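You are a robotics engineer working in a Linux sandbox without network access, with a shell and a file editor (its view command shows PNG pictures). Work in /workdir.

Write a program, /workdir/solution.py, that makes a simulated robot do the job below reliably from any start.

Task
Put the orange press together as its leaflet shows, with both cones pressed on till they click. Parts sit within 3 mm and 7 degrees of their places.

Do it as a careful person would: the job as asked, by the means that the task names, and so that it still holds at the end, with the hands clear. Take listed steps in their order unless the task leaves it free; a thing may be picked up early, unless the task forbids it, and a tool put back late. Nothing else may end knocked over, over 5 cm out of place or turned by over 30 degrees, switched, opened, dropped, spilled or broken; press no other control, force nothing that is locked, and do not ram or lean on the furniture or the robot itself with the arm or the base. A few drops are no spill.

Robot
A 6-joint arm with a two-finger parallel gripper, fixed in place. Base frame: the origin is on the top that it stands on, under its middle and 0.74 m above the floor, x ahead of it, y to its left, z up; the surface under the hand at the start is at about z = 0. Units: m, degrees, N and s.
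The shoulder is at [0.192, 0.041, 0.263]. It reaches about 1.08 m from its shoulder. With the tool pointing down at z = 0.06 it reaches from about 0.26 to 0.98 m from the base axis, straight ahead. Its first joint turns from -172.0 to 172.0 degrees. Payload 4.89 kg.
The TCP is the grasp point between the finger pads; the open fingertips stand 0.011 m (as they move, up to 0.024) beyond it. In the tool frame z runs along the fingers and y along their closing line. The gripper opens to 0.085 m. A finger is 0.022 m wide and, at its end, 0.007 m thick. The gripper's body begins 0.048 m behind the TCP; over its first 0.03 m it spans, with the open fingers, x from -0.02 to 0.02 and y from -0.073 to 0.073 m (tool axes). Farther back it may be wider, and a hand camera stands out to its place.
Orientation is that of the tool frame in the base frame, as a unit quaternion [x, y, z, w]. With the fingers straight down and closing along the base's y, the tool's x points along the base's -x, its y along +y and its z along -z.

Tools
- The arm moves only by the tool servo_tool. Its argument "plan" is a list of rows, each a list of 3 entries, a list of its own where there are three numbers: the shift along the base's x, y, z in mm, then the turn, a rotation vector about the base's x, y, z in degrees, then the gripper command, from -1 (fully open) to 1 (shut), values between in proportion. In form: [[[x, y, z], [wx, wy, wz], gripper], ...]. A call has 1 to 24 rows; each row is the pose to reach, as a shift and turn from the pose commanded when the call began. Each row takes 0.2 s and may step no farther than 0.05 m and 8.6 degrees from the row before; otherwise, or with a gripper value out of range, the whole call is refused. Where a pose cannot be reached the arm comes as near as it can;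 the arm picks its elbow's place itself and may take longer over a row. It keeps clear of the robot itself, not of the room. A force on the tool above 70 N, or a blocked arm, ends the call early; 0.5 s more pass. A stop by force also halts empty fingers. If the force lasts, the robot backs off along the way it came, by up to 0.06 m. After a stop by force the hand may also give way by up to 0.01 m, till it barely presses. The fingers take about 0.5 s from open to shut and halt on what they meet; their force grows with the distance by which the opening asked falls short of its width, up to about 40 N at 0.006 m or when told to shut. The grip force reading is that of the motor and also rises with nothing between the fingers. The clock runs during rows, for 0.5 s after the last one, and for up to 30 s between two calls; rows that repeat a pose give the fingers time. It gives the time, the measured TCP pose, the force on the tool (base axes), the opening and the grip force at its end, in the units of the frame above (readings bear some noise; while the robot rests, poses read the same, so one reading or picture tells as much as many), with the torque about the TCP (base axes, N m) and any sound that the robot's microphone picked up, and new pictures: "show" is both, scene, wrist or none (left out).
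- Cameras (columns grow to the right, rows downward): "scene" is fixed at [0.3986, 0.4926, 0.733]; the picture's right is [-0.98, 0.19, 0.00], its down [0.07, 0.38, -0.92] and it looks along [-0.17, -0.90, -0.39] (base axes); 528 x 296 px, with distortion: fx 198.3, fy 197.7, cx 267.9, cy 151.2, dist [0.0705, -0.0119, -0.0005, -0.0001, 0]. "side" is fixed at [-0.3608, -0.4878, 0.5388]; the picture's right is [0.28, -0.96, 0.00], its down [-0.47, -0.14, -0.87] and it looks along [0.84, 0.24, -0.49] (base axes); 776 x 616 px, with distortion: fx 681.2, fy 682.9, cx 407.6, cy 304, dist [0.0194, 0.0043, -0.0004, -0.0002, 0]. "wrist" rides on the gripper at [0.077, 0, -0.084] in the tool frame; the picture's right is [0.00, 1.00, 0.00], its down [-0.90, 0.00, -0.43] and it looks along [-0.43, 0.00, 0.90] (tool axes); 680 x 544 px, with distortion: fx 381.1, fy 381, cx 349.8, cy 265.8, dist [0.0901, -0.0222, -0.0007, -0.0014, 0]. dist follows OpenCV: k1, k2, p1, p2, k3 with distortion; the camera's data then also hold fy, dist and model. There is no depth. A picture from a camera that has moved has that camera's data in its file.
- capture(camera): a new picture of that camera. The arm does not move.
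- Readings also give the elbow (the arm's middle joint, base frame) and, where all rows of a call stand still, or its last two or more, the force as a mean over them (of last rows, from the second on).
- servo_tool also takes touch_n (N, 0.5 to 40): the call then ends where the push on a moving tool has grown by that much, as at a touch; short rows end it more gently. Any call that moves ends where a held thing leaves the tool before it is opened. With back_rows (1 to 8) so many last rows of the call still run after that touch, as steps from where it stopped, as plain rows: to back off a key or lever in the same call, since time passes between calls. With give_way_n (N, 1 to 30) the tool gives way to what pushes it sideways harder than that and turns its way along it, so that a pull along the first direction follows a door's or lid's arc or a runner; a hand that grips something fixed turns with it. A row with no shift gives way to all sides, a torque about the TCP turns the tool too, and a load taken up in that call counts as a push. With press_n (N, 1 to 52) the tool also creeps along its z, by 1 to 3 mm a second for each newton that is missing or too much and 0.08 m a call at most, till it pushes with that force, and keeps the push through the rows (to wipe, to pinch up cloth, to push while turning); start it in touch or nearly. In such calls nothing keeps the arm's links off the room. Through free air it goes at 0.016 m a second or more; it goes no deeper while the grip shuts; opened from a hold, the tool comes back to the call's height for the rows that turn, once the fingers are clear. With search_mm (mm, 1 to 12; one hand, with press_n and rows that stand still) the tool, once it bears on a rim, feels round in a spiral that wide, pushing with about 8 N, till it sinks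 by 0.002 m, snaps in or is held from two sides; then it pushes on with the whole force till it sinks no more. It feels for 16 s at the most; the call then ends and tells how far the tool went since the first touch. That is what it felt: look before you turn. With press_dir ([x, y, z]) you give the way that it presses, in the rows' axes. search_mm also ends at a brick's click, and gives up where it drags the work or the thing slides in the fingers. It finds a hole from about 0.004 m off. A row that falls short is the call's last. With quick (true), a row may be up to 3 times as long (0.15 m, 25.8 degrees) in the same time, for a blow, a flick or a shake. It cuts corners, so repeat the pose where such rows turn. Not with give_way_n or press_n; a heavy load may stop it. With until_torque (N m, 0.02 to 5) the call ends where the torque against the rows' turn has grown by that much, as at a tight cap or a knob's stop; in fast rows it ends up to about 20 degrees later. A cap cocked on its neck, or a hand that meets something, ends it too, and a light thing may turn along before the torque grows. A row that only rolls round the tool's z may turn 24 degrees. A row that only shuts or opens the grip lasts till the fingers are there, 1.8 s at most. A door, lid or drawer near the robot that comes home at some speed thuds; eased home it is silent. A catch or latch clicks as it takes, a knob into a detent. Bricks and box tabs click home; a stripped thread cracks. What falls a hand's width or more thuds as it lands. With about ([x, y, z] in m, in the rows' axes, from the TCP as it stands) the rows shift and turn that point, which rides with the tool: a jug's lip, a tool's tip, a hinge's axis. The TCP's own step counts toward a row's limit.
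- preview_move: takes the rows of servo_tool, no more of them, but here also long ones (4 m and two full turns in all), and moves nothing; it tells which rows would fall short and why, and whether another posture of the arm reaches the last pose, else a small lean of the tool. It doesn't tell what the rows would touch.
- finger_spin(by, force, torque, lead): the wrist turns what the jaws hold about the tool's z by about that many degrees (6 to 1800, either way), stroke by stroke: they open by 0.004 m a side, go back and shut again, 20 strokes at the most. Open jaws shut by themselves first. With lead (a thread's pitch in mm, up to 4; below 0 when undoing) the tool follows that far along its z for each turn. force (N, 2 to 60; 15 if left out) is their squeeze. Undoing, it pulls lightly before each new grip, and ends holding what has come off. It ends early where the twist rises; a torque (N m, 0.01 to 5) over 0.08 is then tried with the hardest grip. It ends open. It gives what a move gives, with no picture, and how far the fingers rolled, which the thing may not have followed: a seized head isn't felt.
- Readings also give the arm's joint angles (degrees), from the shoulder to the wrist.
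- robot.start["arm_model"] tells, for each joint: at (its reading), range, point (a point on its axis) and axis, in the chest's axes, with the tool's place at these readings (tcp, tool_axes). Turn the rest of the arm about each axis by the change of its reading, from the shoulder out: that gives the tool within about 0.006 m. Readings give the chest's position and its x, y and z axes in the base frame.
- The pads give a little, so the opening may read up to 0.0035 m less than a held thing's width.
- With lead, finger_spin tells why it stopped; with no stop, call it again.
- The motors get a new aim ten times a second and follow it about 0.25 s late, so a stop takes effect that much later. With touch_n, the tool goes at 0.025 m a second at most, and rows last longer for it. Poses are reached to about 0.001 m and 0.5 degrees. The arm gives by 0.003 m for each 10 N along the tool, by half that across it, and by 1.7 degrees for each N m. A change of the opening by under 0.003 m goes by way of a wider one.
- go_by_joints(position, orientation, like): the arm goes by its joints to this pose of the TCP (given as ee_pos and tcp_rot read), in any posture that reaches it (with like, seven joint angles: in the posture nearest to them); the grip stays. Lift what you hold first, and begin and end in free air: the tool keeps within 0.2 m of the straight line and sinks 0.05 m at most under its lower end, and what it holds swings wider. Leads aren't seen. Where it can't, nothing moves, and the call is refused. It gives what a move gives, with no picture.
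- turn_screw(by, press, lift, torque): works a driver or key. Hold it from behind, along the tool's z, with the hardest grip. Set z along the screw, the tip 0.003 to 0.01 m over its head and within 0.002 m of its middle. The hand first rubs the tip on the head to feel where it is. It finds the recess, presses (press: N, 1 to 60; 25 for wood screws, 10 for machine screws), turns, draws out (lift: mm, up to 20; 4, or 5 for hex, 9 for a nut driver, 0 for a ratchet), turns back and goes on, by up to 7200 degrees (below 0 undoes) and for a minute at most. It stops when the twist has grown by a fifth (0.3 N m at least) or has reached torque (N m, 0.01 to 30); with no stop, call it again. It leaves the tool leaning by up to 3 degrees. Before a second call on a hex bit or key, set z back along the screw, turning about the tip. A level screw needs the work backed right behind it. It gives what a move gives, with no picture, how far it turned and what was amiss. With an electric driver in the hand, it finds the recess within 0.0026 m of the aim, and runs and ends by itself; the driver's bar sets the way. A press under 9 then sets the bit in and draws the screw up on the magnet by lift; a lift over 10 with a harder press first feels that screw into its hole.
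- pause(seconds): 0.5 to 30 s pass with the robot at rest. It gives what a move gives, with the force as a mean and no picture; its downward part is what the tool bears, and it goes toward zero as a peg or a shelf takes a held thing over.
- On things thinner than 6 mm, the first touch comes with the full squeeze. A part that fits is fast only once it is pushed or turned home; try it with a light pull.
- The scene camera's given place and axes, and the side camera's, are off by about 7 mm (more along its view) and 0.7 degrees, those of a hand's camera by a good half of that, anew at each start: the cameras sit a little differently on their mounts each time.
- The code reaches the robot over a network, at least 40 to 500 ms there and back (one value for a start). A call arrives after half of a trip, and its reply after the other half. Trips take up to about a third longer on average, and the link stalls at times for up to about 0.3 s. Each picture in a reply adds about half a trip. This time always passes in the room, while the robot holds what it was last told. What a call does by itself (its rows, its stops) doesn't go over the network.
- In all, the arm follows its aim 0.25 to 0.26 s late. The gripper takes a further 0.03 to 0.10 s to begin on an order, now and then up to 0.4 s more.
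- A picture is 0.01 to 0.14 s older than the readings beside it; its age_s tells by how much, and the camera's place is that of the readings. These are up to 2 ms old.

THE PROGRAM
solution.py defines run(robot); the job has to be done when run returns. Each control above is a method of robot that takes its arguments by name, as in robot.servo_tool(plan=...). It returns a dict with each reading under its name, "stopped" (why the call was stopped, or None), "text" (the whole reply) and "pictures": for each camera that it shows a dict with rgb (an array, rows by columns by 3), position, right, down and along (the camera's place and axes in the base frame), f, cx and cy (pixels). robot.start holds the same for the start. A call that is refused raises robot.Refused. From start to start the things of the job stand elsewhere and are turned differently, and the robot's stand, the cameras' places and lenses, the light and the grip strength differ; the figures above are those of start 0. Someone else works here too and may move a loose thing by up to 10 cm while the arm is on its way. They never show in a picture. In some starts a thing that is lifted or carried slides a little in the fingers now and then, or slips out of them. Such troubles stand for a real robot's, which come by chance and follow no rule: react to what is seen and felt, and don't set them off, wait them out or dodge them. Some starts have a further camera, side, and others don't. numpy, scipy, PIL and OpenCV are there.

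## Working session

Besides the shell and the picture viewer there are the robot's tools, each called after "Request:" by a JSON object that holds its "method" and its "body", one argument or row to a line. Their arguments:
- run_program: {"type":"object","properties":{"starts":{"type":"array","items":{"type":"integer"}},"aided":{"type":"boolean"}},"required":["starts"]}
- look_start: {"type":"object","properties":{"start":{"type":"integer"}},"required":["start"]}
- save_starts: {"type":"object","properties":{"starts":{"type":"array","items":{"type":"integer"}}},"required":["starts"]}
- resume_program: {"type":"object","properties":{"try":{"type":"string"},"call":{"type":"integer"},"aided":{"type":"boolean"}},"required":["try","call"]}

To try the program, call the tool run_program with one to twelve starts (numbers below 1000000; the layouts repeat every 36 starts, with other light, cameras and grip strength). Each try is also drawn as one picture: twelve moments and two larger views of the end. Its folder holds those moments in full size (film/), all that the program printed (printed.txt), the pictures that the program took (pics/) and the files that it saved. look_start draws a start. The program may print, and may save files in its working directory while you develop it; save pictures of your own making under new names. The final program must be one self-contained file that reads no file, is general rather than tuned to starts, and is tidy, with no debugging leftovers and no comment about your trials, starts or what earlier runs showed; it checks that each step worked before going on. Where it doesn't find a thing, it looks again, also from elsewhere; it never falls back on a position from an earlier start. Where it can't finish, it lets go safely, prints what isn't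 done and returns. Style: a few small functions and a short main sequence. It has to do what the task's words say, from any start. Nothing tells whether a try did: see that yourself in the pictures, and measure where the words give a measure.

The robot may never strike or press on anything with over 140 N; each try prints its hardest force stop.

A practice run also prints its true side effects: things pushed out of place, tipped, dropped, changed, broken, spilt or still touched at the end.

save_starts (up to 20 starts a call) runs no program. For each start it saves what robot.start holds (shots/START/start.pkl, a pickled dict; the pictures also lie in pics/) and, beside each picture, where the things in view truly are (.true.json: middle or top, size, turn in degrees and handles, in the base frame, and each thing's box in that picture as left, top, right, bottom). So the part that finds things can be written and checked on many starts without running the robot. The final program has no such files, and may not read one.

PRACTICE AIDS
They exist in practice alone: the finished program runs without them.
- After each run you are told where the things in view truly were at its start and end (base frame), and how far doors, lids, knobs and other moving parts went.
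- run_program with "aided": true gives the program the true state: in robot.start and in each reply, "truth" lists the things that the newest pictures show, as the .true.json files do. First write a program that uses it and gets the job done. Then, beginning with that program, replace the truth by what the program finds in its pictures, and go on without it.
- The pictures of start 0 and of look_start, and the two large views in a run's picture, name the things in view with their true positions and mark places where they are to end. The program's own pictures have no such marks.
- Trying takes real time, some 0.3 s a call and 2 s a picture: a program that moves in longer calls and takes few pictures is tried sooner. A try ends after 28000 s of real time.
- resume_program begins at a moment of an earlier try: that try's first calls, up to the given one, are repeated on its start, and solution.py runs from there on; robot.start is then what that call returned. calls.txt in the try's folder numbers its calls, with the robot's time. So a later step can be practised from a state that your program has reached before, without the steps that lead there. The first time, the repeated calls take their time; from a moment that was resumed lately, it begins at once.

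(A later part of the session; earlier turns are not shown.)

```bash
cd /workdir; tail -n 24 tab.txt; cat > sheet.py <<'E'
import cv2,numpy as np,pickle,sys
def sheet(ims,cols,w,out):
    ims=[cv2.resize(i,(w,int(w*i.shape[0]/i.shape[1])),interpolation=cv2.INTER_AREA) for i in ims]
    h=max(i.shape[0] for i in ims)
    rows=(len(ims)+cols-1)//cols
    S=np.zeros((rows*h,cols*w,3),np.uint8)
    for k,i in enumerate(ims): S[(k//cols)*h:(k//cols)*h+i.shape[0],(k%cols)*w:(k%cols+1)*w]=i
    cv2.imwrite(out,S)
if __name__=='__main__':
    for c,ss,cols,w,o in [('side',[2,6,9,14,20,23,27,29,35],3,600,'s_side.png'),('wrist',[2,6,9,14,20,23,27,29,35],3,560,'s_wrist.png')]:
        ims=[]
        for s in ss:
            i=cv2.imread(f'shots/{s}/pics/000_{c}.png'); cv2.putText(i,str(s),(10,30),0,1,(0,0,255),2); ims.append(i)
        sheet(ims,cols,w,o)
E
python3 sheet.py
```

```text
12 [0.44, -0.066, 0.3634] [0.0, 1.0, 0.0, 0.0] {'scene': ((296, 528), 176.3, [0.4009, 0.6445, 0.7301]), 'wrist': ((544, 680), 381.1, [0.3621, -0.0661, 0.448]), 'side': ((616, 776), 736.3, [-0.4054, -0.2508, 0.418])}
13 [0.412, -0.389, 0.2724] [0.0, 1.0, 0.0, 0.0] {'scene': ((296, 528), 186.8, [0.4032, 0.4945, 0.731]), 'wrist': ((544, 680), 381.1, [0.3356, -0.3888, 0.3567]), 'side': ((616, 776), 798.0, [-0.3794, -0.3444, 0.401])}
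14 [0.5966, -0.1243, 0.3698] [0.0, 1.0, 0.0, 0.0] {'scene': ((296, 528), 178.2, [0.2226, 0.4935, 0.5719]), 'wrist': ((544, 680), 381.1, [0.5188, -0.1246, 0.4545]), 'side': ((616, 776), 717.8, [-0.413, -0.269, 0.3635])}
15 [0.4886, -0.2185, 0.3725] [0.0, 1.0, -0.001, 0.0] {'scene': ((296, 528), 206.9, [0.4033, 0.4937, 0.5721]), 'wrist': ((544, 680), 381.1, [0.4116, -0.219, 0.4572]), 'side': ((616, 776), 750.3, [-0.2932, -0.5554, 0.4887])}
16 [0.5273, -0.3207, 0.3204] [0.0, 1.0, 0.0, 0.0] {'scene': ((296, 528), 189.1, [0.401, 0.4948, 0.7299]), 'wrist': ((544, 680), 381.1, [0.4505, -0.3212, 0.4049]), 'side': ((616, 776), 819.3, [-0.4105, -0.2702, 0.4355])}
17 [0.6374, 0.0792, 0.2866] [0.0, 1.0, 0.0, 0.0] {'scene': ((296, 528), 176.9, [0.2241, 0.4983, 0.7292]), 'wrist': ((544, 680), 381.1, [0.5608, 0.0793, 0.3712]), 'side': ((616, 776), 694.9, [-0.3011, -0.4887, 0.4939])}
18 [0.3709, -0.2773, 0.2813] [0.0, 1.0, 0.0, 0.0] {'scene': ((296, 528), 241.8, [0.4016, 0.4932, 0.7318]), 'wrist': ((544, 680), 381.1, [0.2934, -0.2774, 0.366]), 'side': ((616, 776), 849.1, [-0.356, -0.2112, 0.485])}
19 [0.2061, -0.525, 0.3215] [0.0, 1.0, 0.0, 0.0] {'scene': ((296, 528), 228.3, [0.402, 0.4929, 0.7327]), 'wrist': ((544, 680), 381.1, [0.1299, -0.5251, 0.4059]), 'side': ((616, 776), 793.6, [-0.4517, -0.5393, 0.3857])}
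20 [0.1727, -0.3475, 0.3758] [0.0, 1.0, 0.001, -0.002] {'scene': ((296, 528), 198.0, [0.3977, 0.6423, 0.5749]), 'wrist': ((544, 680), 381.1, [0.0968, -0.3474, 0.4609]), 'side': ((616, 776), 784.8, [-0.4329, -0.4037, 0.3668])}
21 [0.239, -0.3692, 0.3497] [0.0, 1.0, 0.0, 0.0] {'scene': ((296, 528), 169.3, [0.3966, 0.643, 0.7343]), 'wrist': ((544, 680), 381.1, [0.1618, -0.3696, 0.4343]), 'side': ((616, 776), 740.6, [-0.3804, -0.519, 0.464])}
22 [0.2366, -0.4347, 0.2917] [0.0, 1.0, 0.0, 0.0] {'scene': ((296, 528), 154.4, [0.3962, 0.4936, 0.7328]), 'wrist': ((544, 680), 381.1, [0.1599, -0.4351, 0.3763]), 'side': ((616, 776), 828.6, [-0.3859, -0.2712, 0.3934])}
23 [0.5113, -0.3239, 0.2775] [0.0, 1.0, 0.0, 0.0] {'scene': ((296, 528), 231.2, [0.4024, 0.6452, 0.73]), 'wrist': ((544, 680), 381.1, [0.4349, -0.324, 0.3622]), 'side': ((616, 776), 783.6, [-0.1223, -0.4669, 0.5346])}
24 [0.2212, -0.3945, 0.2747] [0.0, 1.0, 0.0, 0.0] {'scene': ((296, 528), 201.4, [0.3997, 0.6428, 0.5723]), 'wrist': ((544, 680), 381.1, [0.1443, -0.3938, 0.3591]), 'side': ((616, 776), 856.1, [-1.0179, -0.5208, 0.7803])}
25 [0.4764, -0.1087, 0.3589] [0.0, 1.0, 0.0, 0.0] {'scene': ((296, 528), 174.7, [0.2253, 0.4958, 0.7315]), 'wrist': ((544, 680), 381.1, [0.4, -0.1087, 0.4434]), 'side': ((616, 776), 736.8, [-0.4156, -0.4392, 0.5013])}
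26 [0.621, 0.0657, 0.2901] [0.0, 1.0, 0.0, 0.0] {'scene': ((296, 528), 202.8, [0.3984, 0.6433, 0.5717]), 'wrist': ((544, 680), 381.1, [0.5436, 0.066, 0.3746]), 'side': ((616, 776), 856.1, [-0.7406, -0.386, 0.6208])}
27 [0.3293, 0.3241, 0.3568] [0.001, 1.0, 0.0, 0.0] {'scene': ((296, 528), 202.7, [0.0526, -0.4942, 0.5709]), 'wrist': ((544, 680), 381.1, [0.2525, 0.3237, 0.4413]), 'side': ((616, 776), 833.8, [0.0336, -0.7317, 0.4291])}
28 [0.5736, 0.069, 0.3618] [0.0, 1.0, 0.0, 0.0] {'scene': ((296, 528), 186.3, [0.2247, 0.4949, 0.5719]), 'wrist': ((544, 680), 381.1, [0.4959, 0.069, 0.4467]), 'side': ((616, 776), 667.5, [-0.3529, -0.5471, 0.5341])}
29 [0.422, -0.1225, 0.2882] [0.0, 1.0, 0.0, 0.0] {'scene': ((296, 528), 230.8, [0.2233, -0.6438, 0.5721]), 'wrist': ((544, 680), 381.1, [0.3446, -0.1227, 0.3729]), 'side': ((616, 776), 796.9, [0.6311, -0.8804, 0.5841])}
30 [0.1878, -0.5722, 0.3287] [0.0, 1.0, 0.0, 0.0] {'scene': ((296, 528), 211.8, [0.4021, 0.4929, 0.7326]), 'wrist': ((544, 680), 381.1, [0.1108, -0.5725, 0.4128]), 'side': ((616, 776), 856.1, [-0.7573, -0.1217, 0.5421])}
31 [0.6164, 0.0624, 0.3182] [0.0, 1.0, 0.0, 0.0] {'scene': ((296, 528), 208.0, [0.22, 0.4923, 0.5735]), 'wrist': ((544, 680), 381.1, [0.5398, 0.0619, 0.4027]), 'side': ((616, 776), 856.1, [-0.6451, -0.3506, 0.733])}
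32 [0.3201, -0.35, 0.3654] [0.0, 1.0, 0.0, 0.0] {'scene': ((296, 528), 191.0, [0.402, 0.4929, 0.7327]), 'wrist': ((544, 680), 381.1, [0.243, -0.3493, 0.4498]), 'side': ((616, 776), 856.1, [-0.5365, 0.161, 0.6404])}
33 [0.4674, 0.1436, 0.2798] [0.0, 1.0, 0.0, 0.0] {'scene': ((296, 528), 216.1, [0.4027, 0.645, 0.5708]), 'wrist': ((544, 680), 381.1, [0.3905, 0.1443, 0.3643]), 'side': ((616, 776), 770.0, [-0.2715, -0.4692, 0.5595])}
34 [0.3982, -0.3248, 0.2724] [0.0, 1.0, 0.0, 0.0] {'scene': ((296, 528), 210.1, [0.401, 0.4934, 0.7315]), 'wrist': ((544, 680), 381.1, [0.3218, -0.3242, 0.3569]), 'side': ((616, 776), 741.6, [-0.349, -0.3799, 0.5721])}
35 [0.5178, -0.3612, 0.3076] [0.0, 1.0, 0.0, 0.0] {'scene': ((296, 528), 167.8, [0.0565, -0.6491, 0.5712]), 'wrist': ((544, 680), 381.1, [0.4408, -0.3618, 0.3923]), 'side': ((616, 776), 689.9, [-0.0005, -0.6484, 0.5654])}
```

View /workdir/s_side.png

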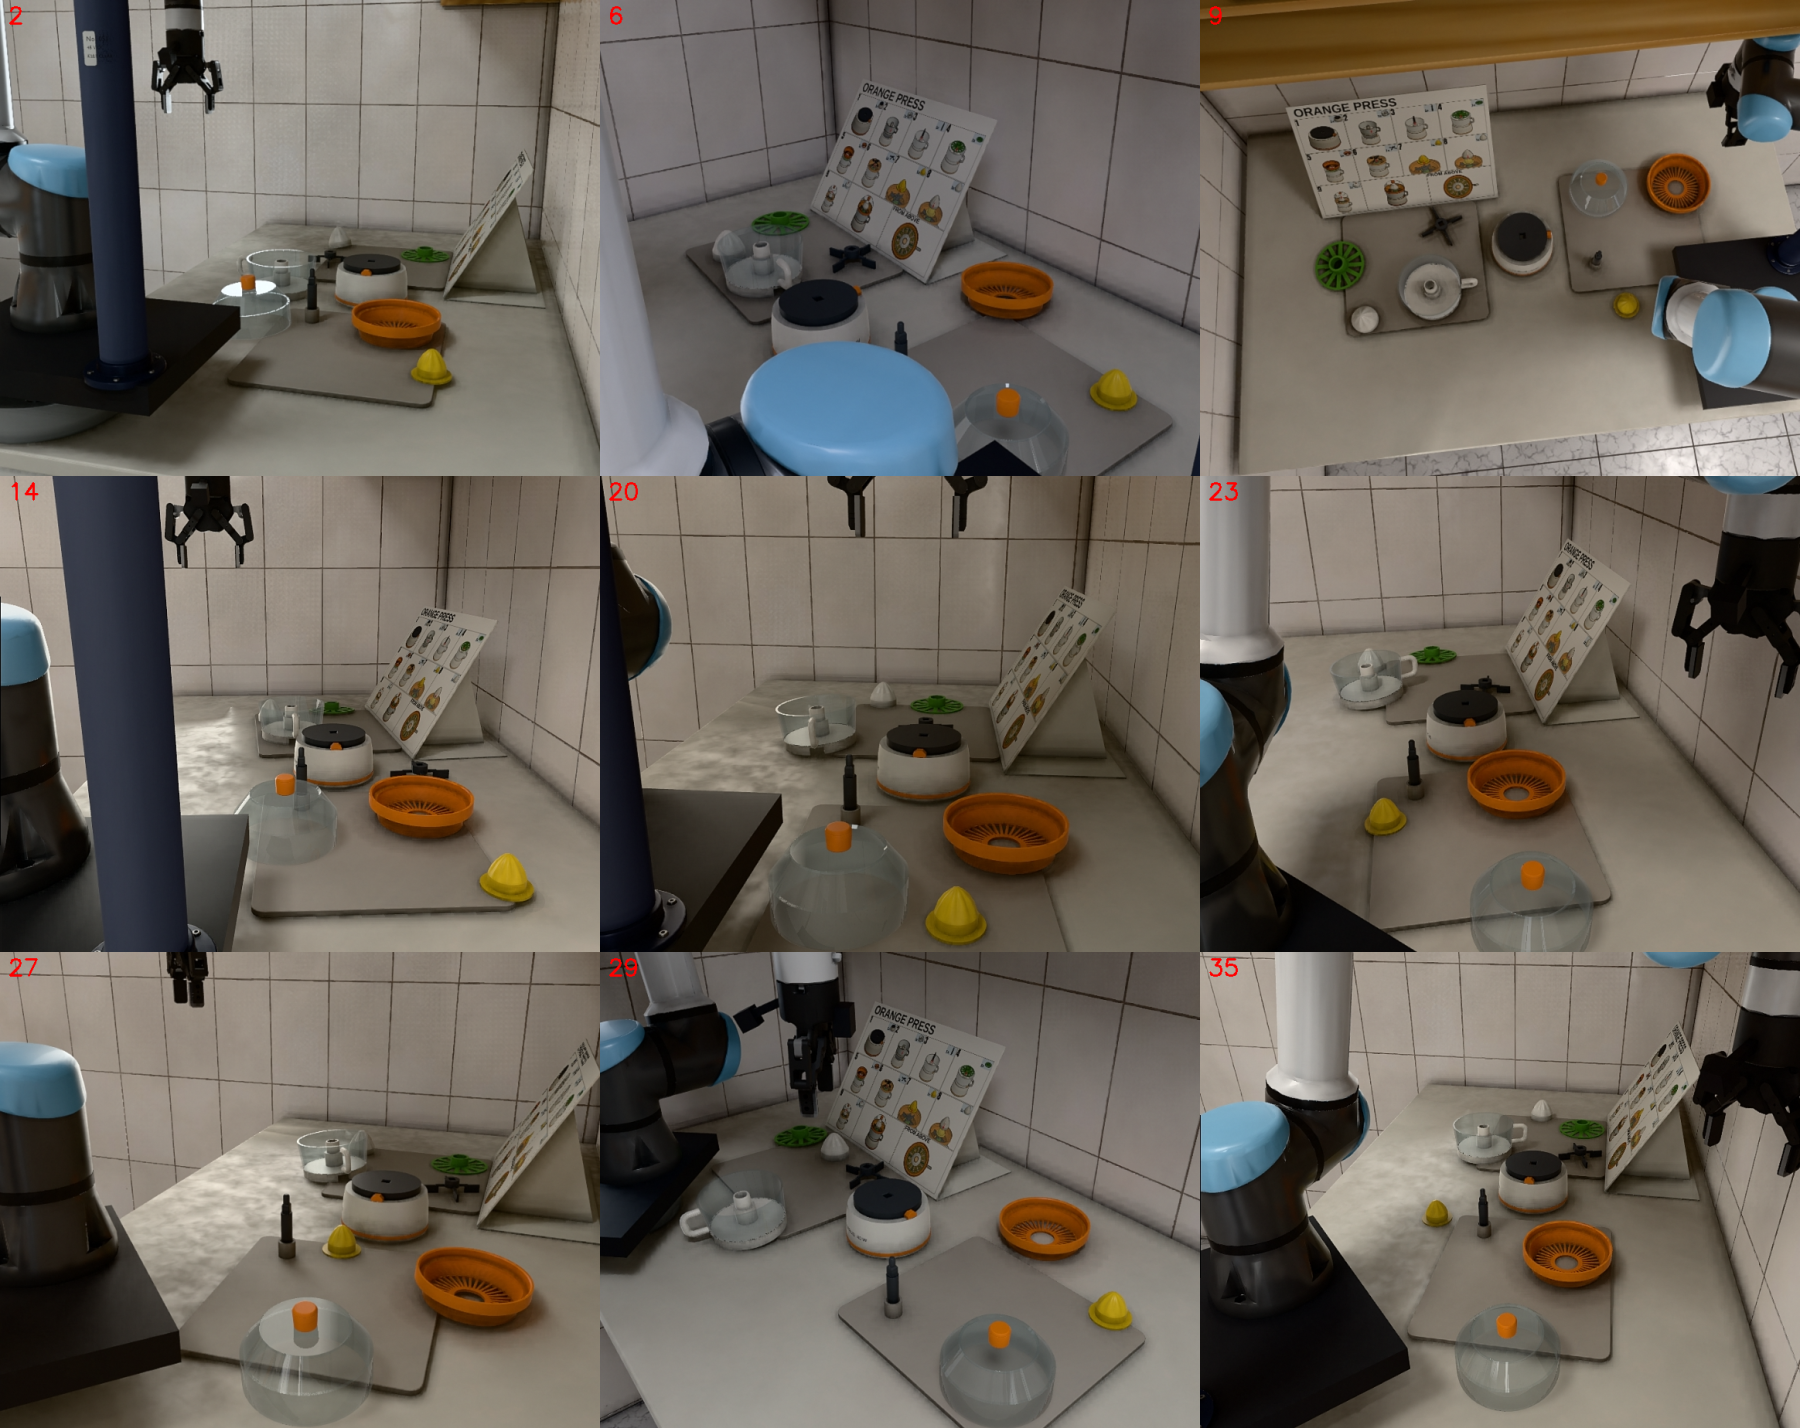

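```bash
cd /workdir; cat > lib0.py <<'E'
import numpy as np, cv2
from scipy.spatial.transform import Rotation as Rot
CAM_P=np.array([0.077,0,-0.084])
CAM_R=np.array([[0,1,0],[-0.9023,0,-0.431],[-0.431,0,0.9023]]).T
class Arm:
    def __init__(s,robot):
        s.r=robot; s.last=robot.start; s.g=-1
    @property
    def p(s): return np.array(s.last['ee_pos'],float)
    @property
    def R(s): return Rot.from_quat(s.last['tcp_rot']).as_matrix()
    def rows(s,rows,**k):
        s.last=s.r.servo_tool(plan=rows,**k); return s.last
    def move(s,p,R=None,g=None,step=0.04,turn=8,hold=0,**k):
        if g is not None: s.g=g
        d=np.array(p)-s.p
        w=np.zeros(3) if R is None else Rot.from_matrix(R@s.R.T).as_rotvec(degrees=True)
        n=max(1,int(np.ceil(max(np.linalg.norm(d)/step,np.linalg.norm(w)/turn))))
        done=0
        while done<n:
            m=min(24-hold,n-done); done+=m
            rows=[[list(map(float,d*1000*(i+1)/n)),list(map(float,w*(i+1)/n)),s.g] for i in range(m)]
            kk=dict(k)
            if done<n: kk.pop('show',None)
            else: rows+=[rows[-1]]*hold
            s.rows(rows,**kk)
            if s.last['stopped']:
                print('stopped',s.last['stopped']); break
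        return s.last
    def grip(s,g,**k):
        s.g=g; return s.rows([[[0,0,0],[0,0,0],g]],**k)
    def look(s,eye,target,right,**k):
        a=np.array(target,float)-eye; a/=np.linalg.norm(a)
        r=np.array(right,float); r-=a*(r@a); r/=np.linalg.norm(r)
        C=np.array([r,np.cross(a,r),a]).T
        R=C@CAM_R.T
        return s.move(np.array(eye)-R@CAM_P,R,hold=2,show='wrist',**k)
    def say(s,t=''):
        l=s.last; print(t,'p',l['ee_pos'],'F',l['wrist_force'],'M',l['moment'],'w',l['width'],l['gripper_force'],l['stopped'], {k:v for k,v in l.items() if 'sound' in k})
def down(yaw):
    "tool down; yaw 0: closing along y, camera toward -x"
    return Rot.from_euler('z',yaw,degrees=True).as_matrix()@np.diag([-1.,1,-1])
E
cat > solution.py <<'E'
import sys; sys.path.insert(0,'/workdir')
from lib0 import *
def run(robot):
    a=Arm(robot)
    a.move([0.6,-0.25,0.33],down(-90),show='both')
    n=np.array([0,0.85,0.52])
    c=np.array([0.774,-0.55,0.135])
    up=np.array([0,-0.52,0.85])
    a.look(c+n*0.36-up*0.03,c-up*0.03,[-1,0,0]); a.say()
    for u in (0.06,-0.03):
        for x in (0.13,0,-0.13):
            t=c+up*u+[x,0,0]
            a.look(t+n*0.2,t,[-1,0,0]); a.say()
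    print(a.last['text'])
E
```

```text
(no output)
```

Request:
{"method": "run_program", "body": {
  "starts": [13],
  "aided": true
}}

```text
start 13: the program ran to its end; ended at 20 s after 9 calls; force stops 0; side effects: none; picture: runs/004_start13/film.png
truly, at the start (base frame, m): press motor middle [0.53, -0.334, 0.04], turned 180.0 degrees; juice jug middle [0.745, -0.158, 0.041], turned 137.0 degrees; drive spindle middle [0.378, -0.255, 0.056], turned 179.0 degrees; pulp disc middle [0.903, -0.378, 0.019], turned -175.0 degrees; strainer basket middle [0.384, -0.508, 0.025], turned 85.0 degrees; pulp sweeper middle [0.709, -0.42, 0.021], turned -162.0 degrees; dust cover middle [0.198, -0.267, 0.053], turned 179.0 degrees; small cone middle [0.146, -0.488, 0.027], turned -179.0 degrees; large cone middle [0.962, -0.266, 0.031], turned -158.0 degrees; parts board middle [0.276, -0.338, 0.016], turned 179.0 degrees; orange press leaflet middle [0.774, -0.578, 0.133], turned 178.0 degrees
truly, at the end (base frame, m): press motor middle [0.506, -0.333, 0.04], turned -179.0 degrees; juice jug middle [0.846, -0.25, 0.044], turned 156.0 degrees; drive spindle middle [0.377, -0.255, 0.056], turned 179.0 degrees; pulp disc middle [0.858, -0.381, 0.019], turned -174.0 degrees; strainer basket middle [0.384, -0.508, 0.025], turned 86.0 degrees; pulp sweeper middle [0.664, -0.424, 0.021], turned -161.0 degrees; dust cover middle [0.197, -0.267, 0.053], turned 179.0 degrees; small cone middle [0.145, -0.488, 0.027], turned -179.0 degrees; large cone middle [0.988, -0.28, 0.026], turned -157.0 degrees; orange press leaflet middle [0.774, -0.583, 0.133], turned 179.0 degrees; parts board middle [0.742, -0.341, 0.004], turned 179.0 degrees
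 p [0.7625, -0.3048, 0.2275] F [-0.4, 0.1, 0.0] M [-0.01, 0.0, -0.02] w 0.0855 0.1 None {}
 p [0.7627, -0.3046, 0.2277] F [-0.7, 0.5, -0.5] M [0.02, -0.01, 0.0] w 0.0855 0.1 None {}
 p [0.7664, -0.3646, 0.2127] F [-0.2, 0.1, -0.7] M [0.01, 0.02, 0.0] w 0.0855 0.0 None {}
 p [0.7225, -0.4058, 0.2093] F [0.5, 0.0, 0.2] M [0.01, 0.01, -0.01] w 0.0855 0.2 None {}
 p [0.7837, -0.4163, 0.182] F [0.2, 1.0, -0.6] M [-0.04, -0.01, 0.01] w 0.0855 0.0 None {}
stopped stopped in row 2: the arm was blocked (forearm on something outside); the commanded pose is now the measured one
 p [0.7825, -0.4215, 0.1734] F [0.1, 0.4, -0.3] M [0.0, 0.02, 0.02] w 0.0855 0.1 stopped in row 2: the arm was blocked (forearm on something outside); the commanded pose is now the measured one {}
stopped stopped in row 3: the arm was blocked (forearm on something outside); the commanded pose is now the measured one
 p [0.7424, -0.4268, 0.189] F [0.5, -0.4, 0.2] M [-0.03, 0.04, -0.01] w 0.0855 0.2 stopped in row 3: the arm was blocked (forearm on something outside); the commanded pose is now the measured one {}
time: 20.1
ee_pos: [0.7424, -0.4268, 0.189]
tcp_rot: [0.518, -0.475, 0.497, 0.51]
wrist_force: [0.5, -0.4, 0.2]
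moment: [-0.03, 0.04, -0.01]
width: 0.0855
gripper_force: 0.2
joint angles: [-26.4, 76.3, 0.0, 58.8, 226.7, 151.8, 175.4]
elbow: [0.4342, -0.1775, 0.3629]
out of reach, approached as far as the arm can: row 2 (row 2: joint 6 at its end (1 is at the shoulder); short by 0.026 m and 4.0 degrees)
joints allow a turn about the tool's z of: [0.0, -100.0]
the forearm leant on something, up to 76 N
chest position: [-0.0, 0.0001, 0.2629]
chest axes: [[1.0, 0.0, 0.0], [0.0, 1.0, 0.0], [0.0, 0.0, 1.0]]
hardest press of base, trunk or arm so far: 76 N
stops so far: 2
stopped in row 3: the arm was blocked (forearm on something outside); the commanded pose is now the measured one
```

```bash
cd /workdir; ls runs/004_start13 runs/004_start13/*; cat runs/004_start13/calls.txt
```

```text
runs/004_start13/calls.txt
runs/004_start13/film.png
runs/004_start13/printed.txt
runs/004_start13/solution.py

runs/004_start13:
calls.txt
film
film.png
pics
printed.txt
solution.py

runs/004_start13/film:
00_0s.png
01_0s.png
02_3s.png
03_3s.png
04_9s.png
05_9s.png
06_15s.png
07_15s.png
08_20s.png
09_20s.png
10_20s.png
11_20s.png

runs/004_start13/pics:
000_scene.json
000_scene.png
000_side.json
000_side.png
000_wrist.json
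000_wrist.png
001_scene.json
001_scene.png
001_wrist.json
001_wrist.png
004_wrist.json
004_wrist.png
005_wrist.json
005_wrist.png
006_wrist.json
006_wrist.png
007_wrist.json
007_wrist.png
009_wrist.json
009_wrist.png
010_wrist.json
010_wrist.png
011_wrist.json
011_wrist.png
1 3.1 s servo_tool
2 8.4 s servo_tool
3 9.8 s servo_tool
4 10.9 s servo_tool
5 12.2 s servo_tool
6 14.3 s servo_tool
7 16.6 s servo_tool
8 17.9 s servo_tool
9 20.1 s servo_tool
```

View /workdir/runs/004_start13/film.png

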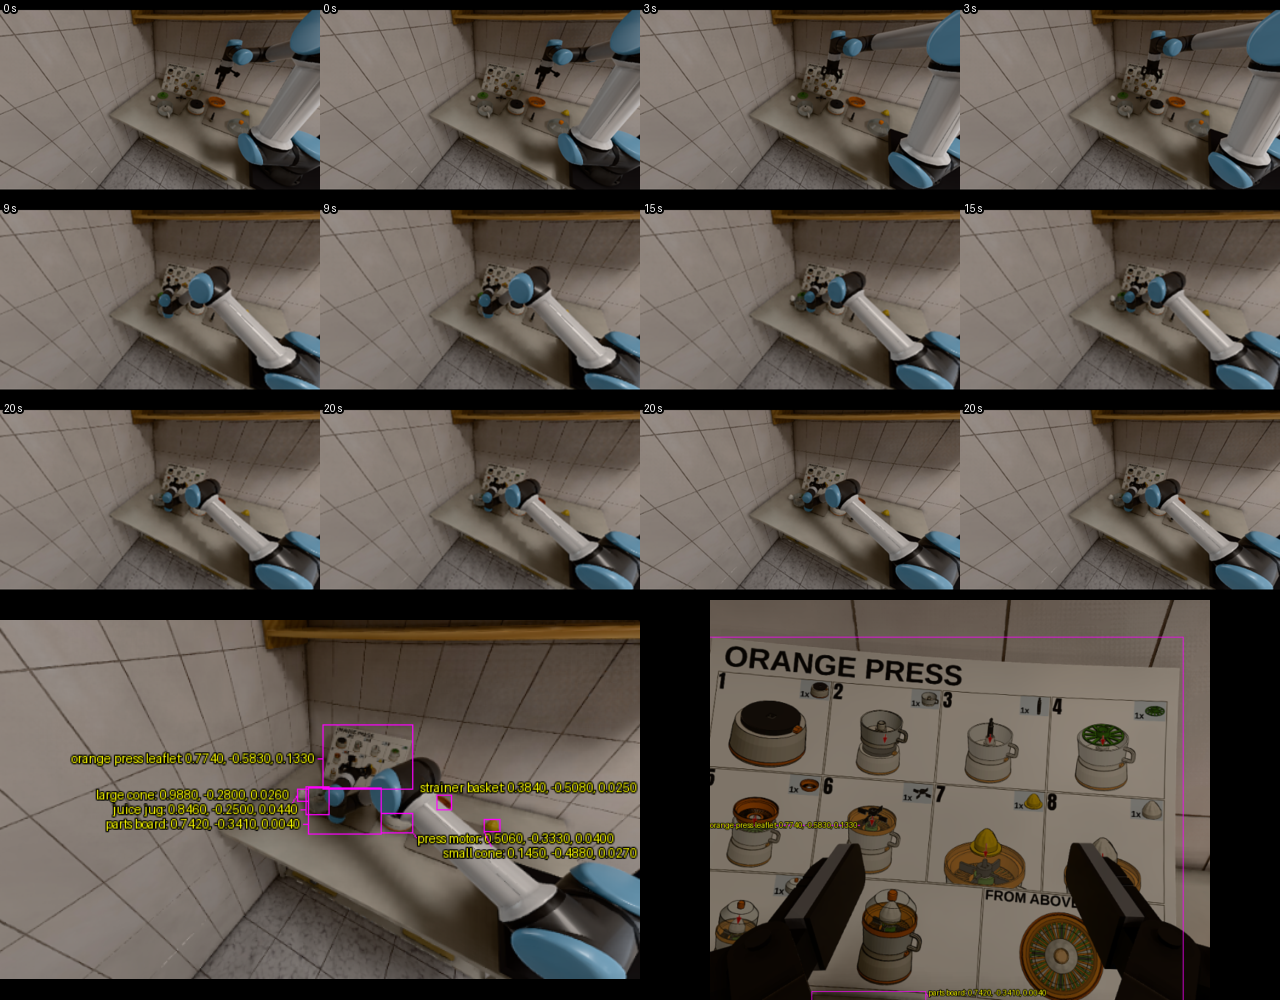

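```bash
cd /workdir; cat > solution.py <<'E'
import sys; sys.path.insert(0,'/workdir')
from lib0 import *
def run(robot):
    a=Arm(robot)
    a.move([0.6,-0.25,0.33],down(-90))
    n=np.array([0,0.78,0.62])
    c=np.array([0.774,-0.555,0.135])
    up=np.array([0,-0.52,0.85])
    a.look(c+n*0.33-up*0.04,c-up*0.04,[1,0,0]); a.say()
    for u in (0.055,-0.035,-0.11):
        for x in (0.11,0,-0.11) if u!=-0.035 else (-0.11,0,0.11):
            t=c+up*u+[x,0,0]
            a.look(t+n*0.19+[0,0,0.02 if u<-0.1 else 0],t,[1,0,0]); a.say()
    print(a.last['text'])
E
```

```text
(no output)
```

Request:
{"method": "run_program", "body": {
  "starts": [13]
}}

```text
start 13: the program ran to its end; ended at 23 s after 11 calls; force stops 0; side effects: none; picture: runs/005_start13/film.png
truly, at the start (base frame, m): press motor middle [0.53, -0.334, 0.04], turned 180.0 degrees; juice jug middle [0.745, -0.158, 0.041], turned 137.0 degrees; drive spindle middle [0.378, -0.255, 0.056], turned 179.0 degrees; pulp disc middle [0.903, -0.378, 0.019], turned -175.0 degrees; strainer basket middle [0.384, -0.508, 0.025], turned 85.0 degrees; pulp sweeper middle [0.709, -0.42, 0.021], turned -162.0 degrees; dust cover middle [0.198, -0.267, 0.053], turned 179.0 degrees; small cone middle [0.146, -0.488, 0.027], turned -179.0 degrees; large cone middle [0.962, -0.266, 0.031], turned -158.0 degrees; parts board middle [0.276, -0.338, 0.016], turned 179.0 degrees; orange press leaflet middle [0.774, -0.578, 0.133], turned 178.0 degrees
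truly, at the end (base frame, m): press motor middle [0.53, -0.334, 0.04], turned 180.0 degrees; juice jug middle [0.745, -0.158, 0.041], turned 137.0 degrees; drive spindle middle [0.378, -0.255, 0.056], turned 179.0 degrees; pulp disc middle [0.903, -0.378, 0.019], turned -175.0 degrees; strainer basket middle [0.384, -0.508, 0.025], turned 85.0 degrees; pulp sweeper middle [0.709, -0.42, 0.021], turned -162.0 degrees; dust cover middle [0.198, -0.267, 0.053], turned 179.0 degrees; small cone middle [0.146, -0.488, 0.027], turned -179.0 degrees; large cone middle [0.962, -0.266, 0.031], turned -158.0 degrees; orange press leaflet middle [0.774, -0.578, 0.133], turned 178.0 degrees; parts board middle [0.786, -0.337, 0.004], turned 178.0 degrees; parts board middle [0.276, -0.338, 0.016], turned 179.0 degrees
 p [0.7727, -0.3835, 0.2629] F [0.5, 0.1, -0.4] M [-0.02, -0.03, -0.01] w 0.0855 0.2 None {}
 p [0.8648, -0.515, 0.2607] F [-0.8, 0.4, -0.4] M [-0.01, 0.0, -0.02] w 0.0855 0.1 None {}
 p [0.7717, -0.5408, 0.2596] F [-0.7, 0.5, -0.5] M [0.02, 0.01, 0.0] w 0.0855 0.1 None {}
 p [0.6651, -0.5437, 0.2561] F [-0.5, -0.4, 1.8] M [-0.03, -0.03, -0.02] w 0.0855 0.1 None {}
 p [0.6641, -0.4953, 0.1814] F [-0.6, -0.7, 0.2] M [0.01, 0.01, 0.04] w 0.0855 0.1 None {}
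 p [0.7733, -0.492, 0.1817] F [-0.6, -0.4, 0.7] M [0.0, 0.0, 0.02] w 0.0855 0.0 None {}
 p [0.883, -0.4955, 0.1796] F [0.1, -0.1, 0.3] M [0.01, -0.03, 0.04] w 0.0855 0.0 None {}
 p [0.8825, -0.4523, 0.1308] F [0.1, 0.2, 0.1] M [-0.02, -0.01, 0.02] w 0.0855 0.0 None {}
 p [0.7734, -0.452, 0.131] F [-0.5, -0.1, -0.2] M [-0.02, 0.0, -0.01] w 0.0855 0.0 None {}
 p [0.6671, -0.4514, 0.1279] F [-0.3, 0.2, -0.2] M [-0.04, -0.01, -0.03] w 0.0855 0.2 None {}
time: 22.9
ee_pos: [0.6671, -0.4514, 0.1279]
tcp_rot: [0.694, 0.694, -0.133, 0.134]
wrist_force: [-0.3, 0.2, -0.2]
mean force: [-0.58, -0.13, -0.12]
moment: [-0.04, -0.01, -0.03]
width: 0.0855
gripper_force: 0.2
joint angles: [-41.7, 43.3, 0.0, 85.5, 143.7, 106.0, 46.1]
elbow: [0.2835, -0.1898, 0.5707]
joints allow a turn about the tool's z of: [130.0, -220.0]
chest position: [-0.0, 0.0001, 0.2629]
chest axes: [[1.0, 0.0, 0.0], [0.0, 1.0, 0.0], [0.0, 0.0, 1.0]]
```

```bash
cd /workdir; ls runs/005_start13/pics; python3 -c "
import cv2,glob,numpy as np
from sheet import sheet
fs=sorted(glob.glob('runs/005_start13/pics/*_wrist.png'))[1:]
ims=[cv2.convertScaleAbs(cv2.imread(f)[::-1,::-1],alpha=1.6) for f in fs]
cv2.imwrite('l0.png',cv2.resize(ims[0],None,fx=2,fy=2,interpolation=cv2.INTER_CUBIC))
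sheet([i[130:] for i in [ims[1],ims[3],ims[6],ims[4],ims[7],ims[9]]],2,1000,'l1.png')
"
```

```text
000_scene.json
000_scene.png
000_side.json
000_side.png
000_wrist.json
000_wrist.png
002_wrist.json
002_wrist.png
004_wrist.json
004_wrist.png
005_wrist.json
005_wrist.png
006_wrist.json
006_wrist.png
008_wrist.json
008_wrist.png
009_wrist.json
009_wrist.png
010_wrist.json
010_wrist.png
012_wrist.json
012_wrist.png
013_wrist.json
013_wrist.png
014_wrist.json
014_wrist.png
```

View /workdir/l1.png

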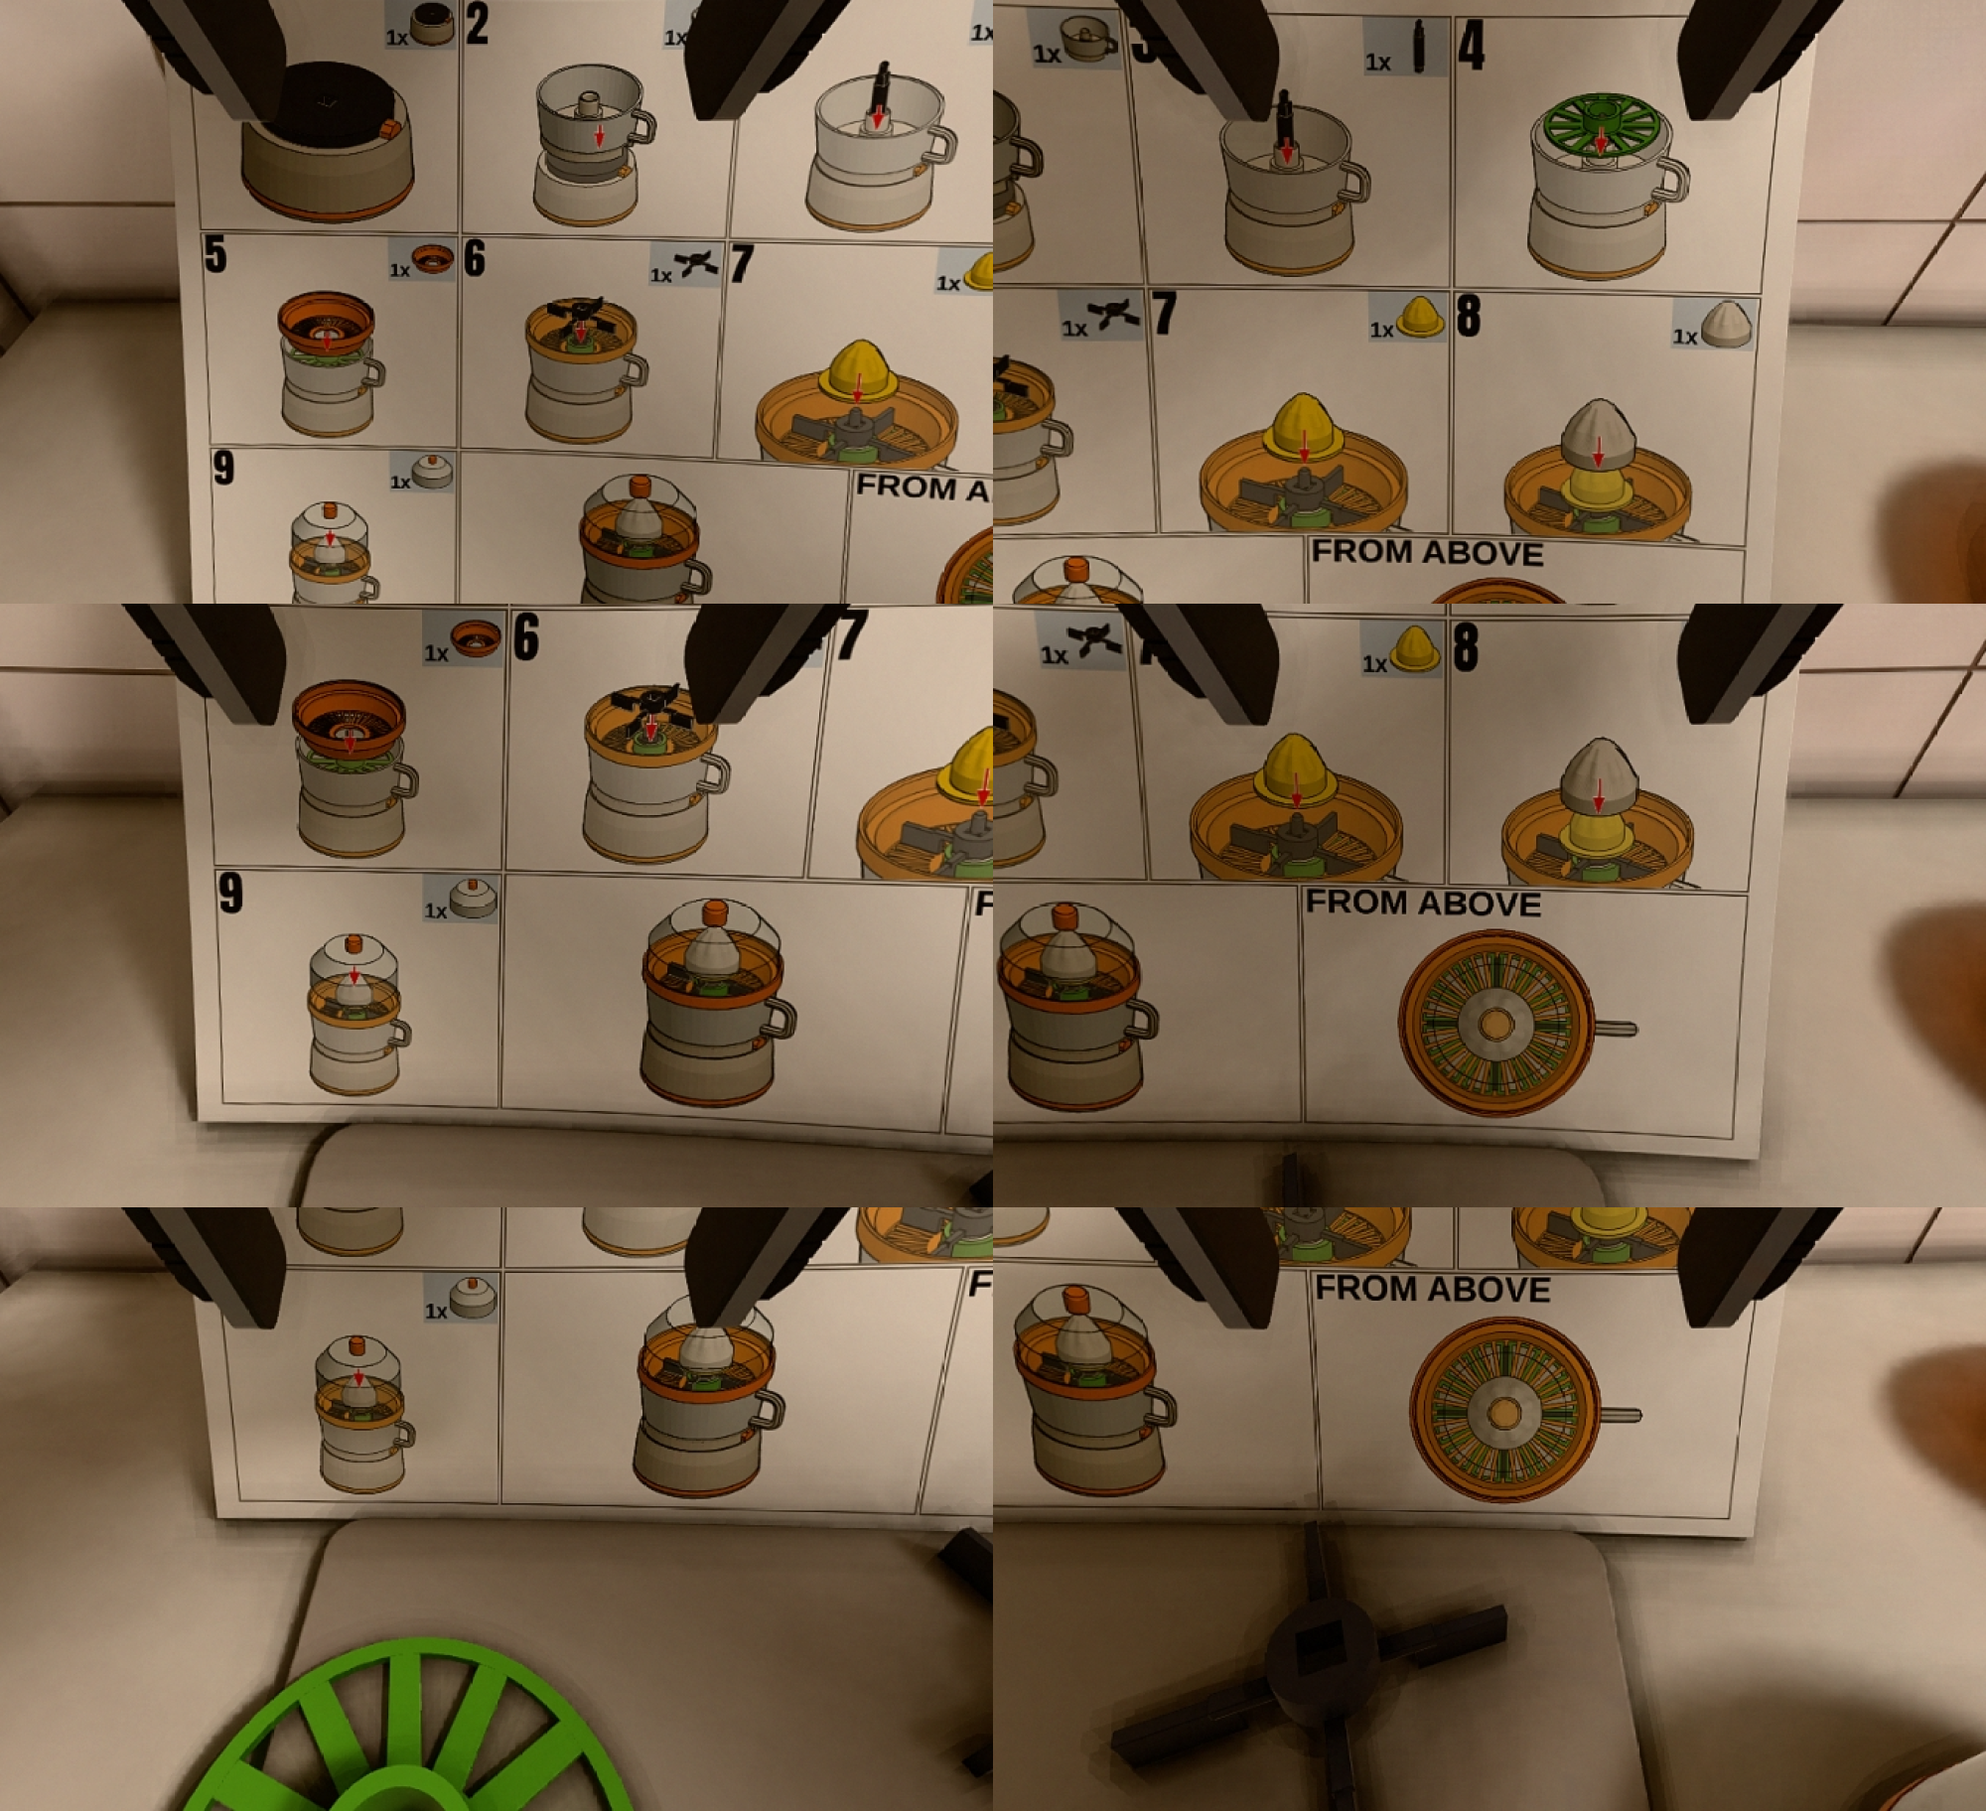

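```bash
cd /workdir; cat > solution.py <<'E'
import sys; sys.path.insert(0,'/workdir')
from lib0 import *
import pickle
def run(robot):
    a=Arm(robot)
    P={'motor':([0.535,-0.232,0.07],0.2,[0,90]),'jug':([0.748,-0.249,0.045],0.22,[0,-90]),'large':([0.924,-0.252,0.03],0.15,[0,-90]),'disc':([0.882,-0.417,0.02],0.17,[-90,-45]),'sweeper':([0.717,-0.425,0.02],0.16,[-90,-45]),
       'basket':([0.352,-0.428,0.03],0.19,[-90,0]),'spindle':([0.378,-0.277,0.07],0.16,[-90,-180]),'small':([0.312,-0.293,0.03],0.17,[0,90]),'cover':([0.198,-0.291,0.05],0.21,[-90,-180])}
    out={}
    a.move([0.5,-0.2,0.3],down(0))
    for n,(c,d,yaws) in P.items():
        c=np.array(c)
        if n=='motor': yaws=[0,-90]
        if n=='small': yaws=[-90,0]
        for yaw,el in [(yaws[0],8),(yaws[0],58),(yaws[1],35)]:
            h=Rot.from_euler('z',yaw,degrees=True).apply([1,0,0]); r=np.cross([0,0,1],h)
            e=np.radians(el); al=h*np.sin(e)+np.array([0,0,-np.cos(e)])
            C=np.array([r,np.cross(al,r),al]).T; R=C@CAM_R.T
            eye=c-al*d-C[:,1]*0.02*0
            p=eye-R@CAM_P
            while p[2]<(0.135 if n in('spindle','small','cover') else 0.11 if n in ('motor','jug') else 0.085):
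                eye=eye+[0,0,0.003]; p=eye-R@CAM_P
            a.move([a.p[0],a.p[1],0.2]); a.move([p[0],p[1],0.2],R)
            l=a.move(p,R,hold=2,show='wrist'); a.say(n)
            out[n,yaw,el]=dict(l)
    pickle.dump(out,open('survey.pkl','wb'))
E
```

```text
(no output)
```

Request:
{"method": "run_program", "body": {
  "starts": [3],
  "aided": true
}}

```text
start 3: the program ran to its end; ended at 154 s after 82 calls; force stops 0; side effects: none; picture: runs/006_start3/film.png
truly, at the start (base frame, m): press motor middle [0.535, -0.232, 0.04], turned 175.0 degrees; juice jug middle [0.748, -0.249, 0.044], turned -159.0 degrees; drive spindle middle [0.378, -0.277, 0.056], turned 180.0 degrees; pulp disc middle [0.882, -0.417, 0.019], turned -179.0 degrees; strainer basket middle [0.352, -0.428, 0.027], turned 180.0 degrees; pulp sweeper middle [0.717, -0.425, 0.021], turned -159.0 degrees; dust cover middle [0.198, -0.291, 0.053], turned 180.0 degrees; small cone middle [0.312, -0.293, 0.029], turned 178.0 degrees; large cone middle [0.924, -0.252, 0.034], turned -6.0 degrees
truly, at the end (base frame, m): press motor middle [0.535, -0.232, 0.04], turned 175.0 degrees; juice jug middle [0.748, -0.249, 0.044], turned -159.0 degrees; drive spindle middle [0.378, -0.277, 0.056], turned 180.0 degrees; pulp disc middle [0.882, -0.417, 0.019], turned -179.0 degrees; strainer basket middle [0.352, -0.428, 0.027], turned 180.0 degrees; pulp sweeper middle [0.717, -0.425, 0.021], turned -159.0 degrees; dust cover middle [0.198, -0.291, 0.053], turned 180.0 degrees; small cone middle [0.312, -0.293, 0.029], turned 178.0 degrees; large cone middle [0.924, -0.252, 0.034], turned -6.0 degrees; parts board middle [0.277, -0.362, 0.016], turned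 180.0 degrees
}
motor p [0.4741, -0.232, 0.1461] F [-0.1, -0.4, -0.3] M [-0.01, -0.03, -0.02] w 0.0851 0.2 None {}
motor p [0.535, -0.208, 0.1639] F [0.4, 0.1, 0.6] M [-0.03, 0.02, 0.0] w 0.0851 0.1 None {}
jug p [0.7648, -0.2498, 0.1599] F [0.7, -0.6, -0.4] M [0.0, 0.02, 0.02] w 0.0851 0.0 None {}
jug p [0.6723, -0.2488, 0.1329] F [-0.5, -0.8, -0.3] M [-0.02, -0.01, -0.01] w 0.0851 0.0 None {}
jug p [0.7475, -0.2121, 0.1547] F [0.4, 0.5, 0.1] M [-0.02, 0.0, 0.03] w 0.0851 0.1 None {}
large p [0.8868, -0.2397, 0.1949] F [-0.3, -0.2, 0.8] M [-0.01, 0.01, 0.02] w 0.0851 0.0 None {}
large p [0.9075, -0.2527, 0.0851] F [0.0, -0.6, 0.2] M [-0.01, 0.01, 0.02] w 0.0851 0.0 None {}
large p [0.9246, -0.2561, 0.0855] F [0.4, -0.3, 0.4] M [-0.01, -0.01, 0.0] w 0.0851 0.0 None {}
disc p [0.9024, -0.3384, 0.1838] F [-0.2, -0.7, 0.5] M [0.05, 0.0, -0.04] w 0.0851 0.0 None {}
disc p [0.8822, -0.3826, 0.0878] F [0.3, 0.5, 0.0] M [0.02, 0.02, 0.02] w 0.0851 0.0 None {}
disc p [0.8771, -0.4137, 0.0893] F [0.0, -0.5, -0.5] M [0.0, 0.01, -0.05] w 0.0851 0.0 None {}
sweeper p [0.7169, -0.4502, 0.0858] F [0.4, 0.5, -0.8] M [-0.01, -0.02, 0.0] w 0.0851 0.0 None {}
sweeper p [0.7171, -0.3993, 0.0867] F [0.1, -0.3, 0.0] M [0.02, -0.01, -0.01] w 0.0851 0.0 None {}
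sweeper p [0.7155, -0.4234, 0.0868] F [1.2, 0.2, -0.6] M [0.0, 0.0, -0.01] w 0.0851 0.0 None {}
basket p [0.3512, -0.449, 0.1164] F [-0.1, 0.0, -0.1] M [0.01, -0.01, 0.01] w 0.0851 0.2 None {}
basket p [0.3514, -0.3766, 0.1006] F [0.1, 0.3, 0.4] M [0.0, -0.01, -0.02] w 0.0851 0.0 None {}
basket p [0.3323, -0.4281, 0.1148] F [-0.2, -0.2, -0.3] M [0.0, -0.03, 0.0] w 0.0851 0.1 None {}
spindle p [0.3774, -0.3016, 0.1377] F [0.6, -0.4, 0.5] M [0.01, 0.0, -0.01] w 0.0851 0.1 None {}
spindle p [0.378, -0.252, 0.1367] F [-0.6, -0.7, -0.6] M [-0.05, 0.0, 0.0] w 0.0851 0.1 None {}
spindle p [0.3804, -0.2764, 0.1363] F [-0.4, 0.5, -0.4] M [-0.04, -0.01, 0.0] w 0.0851 0.0 None {}
small p [0.3124, -0.3173, 0.1373] F [-0.5, 0.7, -0.8] M [0.02, -0.04, 0.0] w 0.0851 0.1 None {}
small p [0.3134, -0.2589, 0.1354] F [-0.3, -0.1, -0.3] M [0.0, 0.03, 0.0] w 0.0851 0.0 None {}
small p [0.3039, -0.2926, 0.1356] F [0.4, -0.2, -0.5] M [-0.01, 0.0, 0.02] w 0.0851 0.1 None {}
cover p [0.1983, -0.3103, 0.1553] F [-0.3, 0.9, -0.6] M [-0.03, -0.01, -0.01] w 0.0851 0.0 None {}
cover p [0.1977, -0.2479, 0.1998] F [-0.4, 0.0, 0.1] M [0.01, -0.02, 0.01] w 0.0851 0.0 None {}
cover p [0.2296, -0.2908, 0.1514] F [1.4, -0.9, 0.4] M [0.01, 0.0, -0.01] w 0.0851 0.1 None {}
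```

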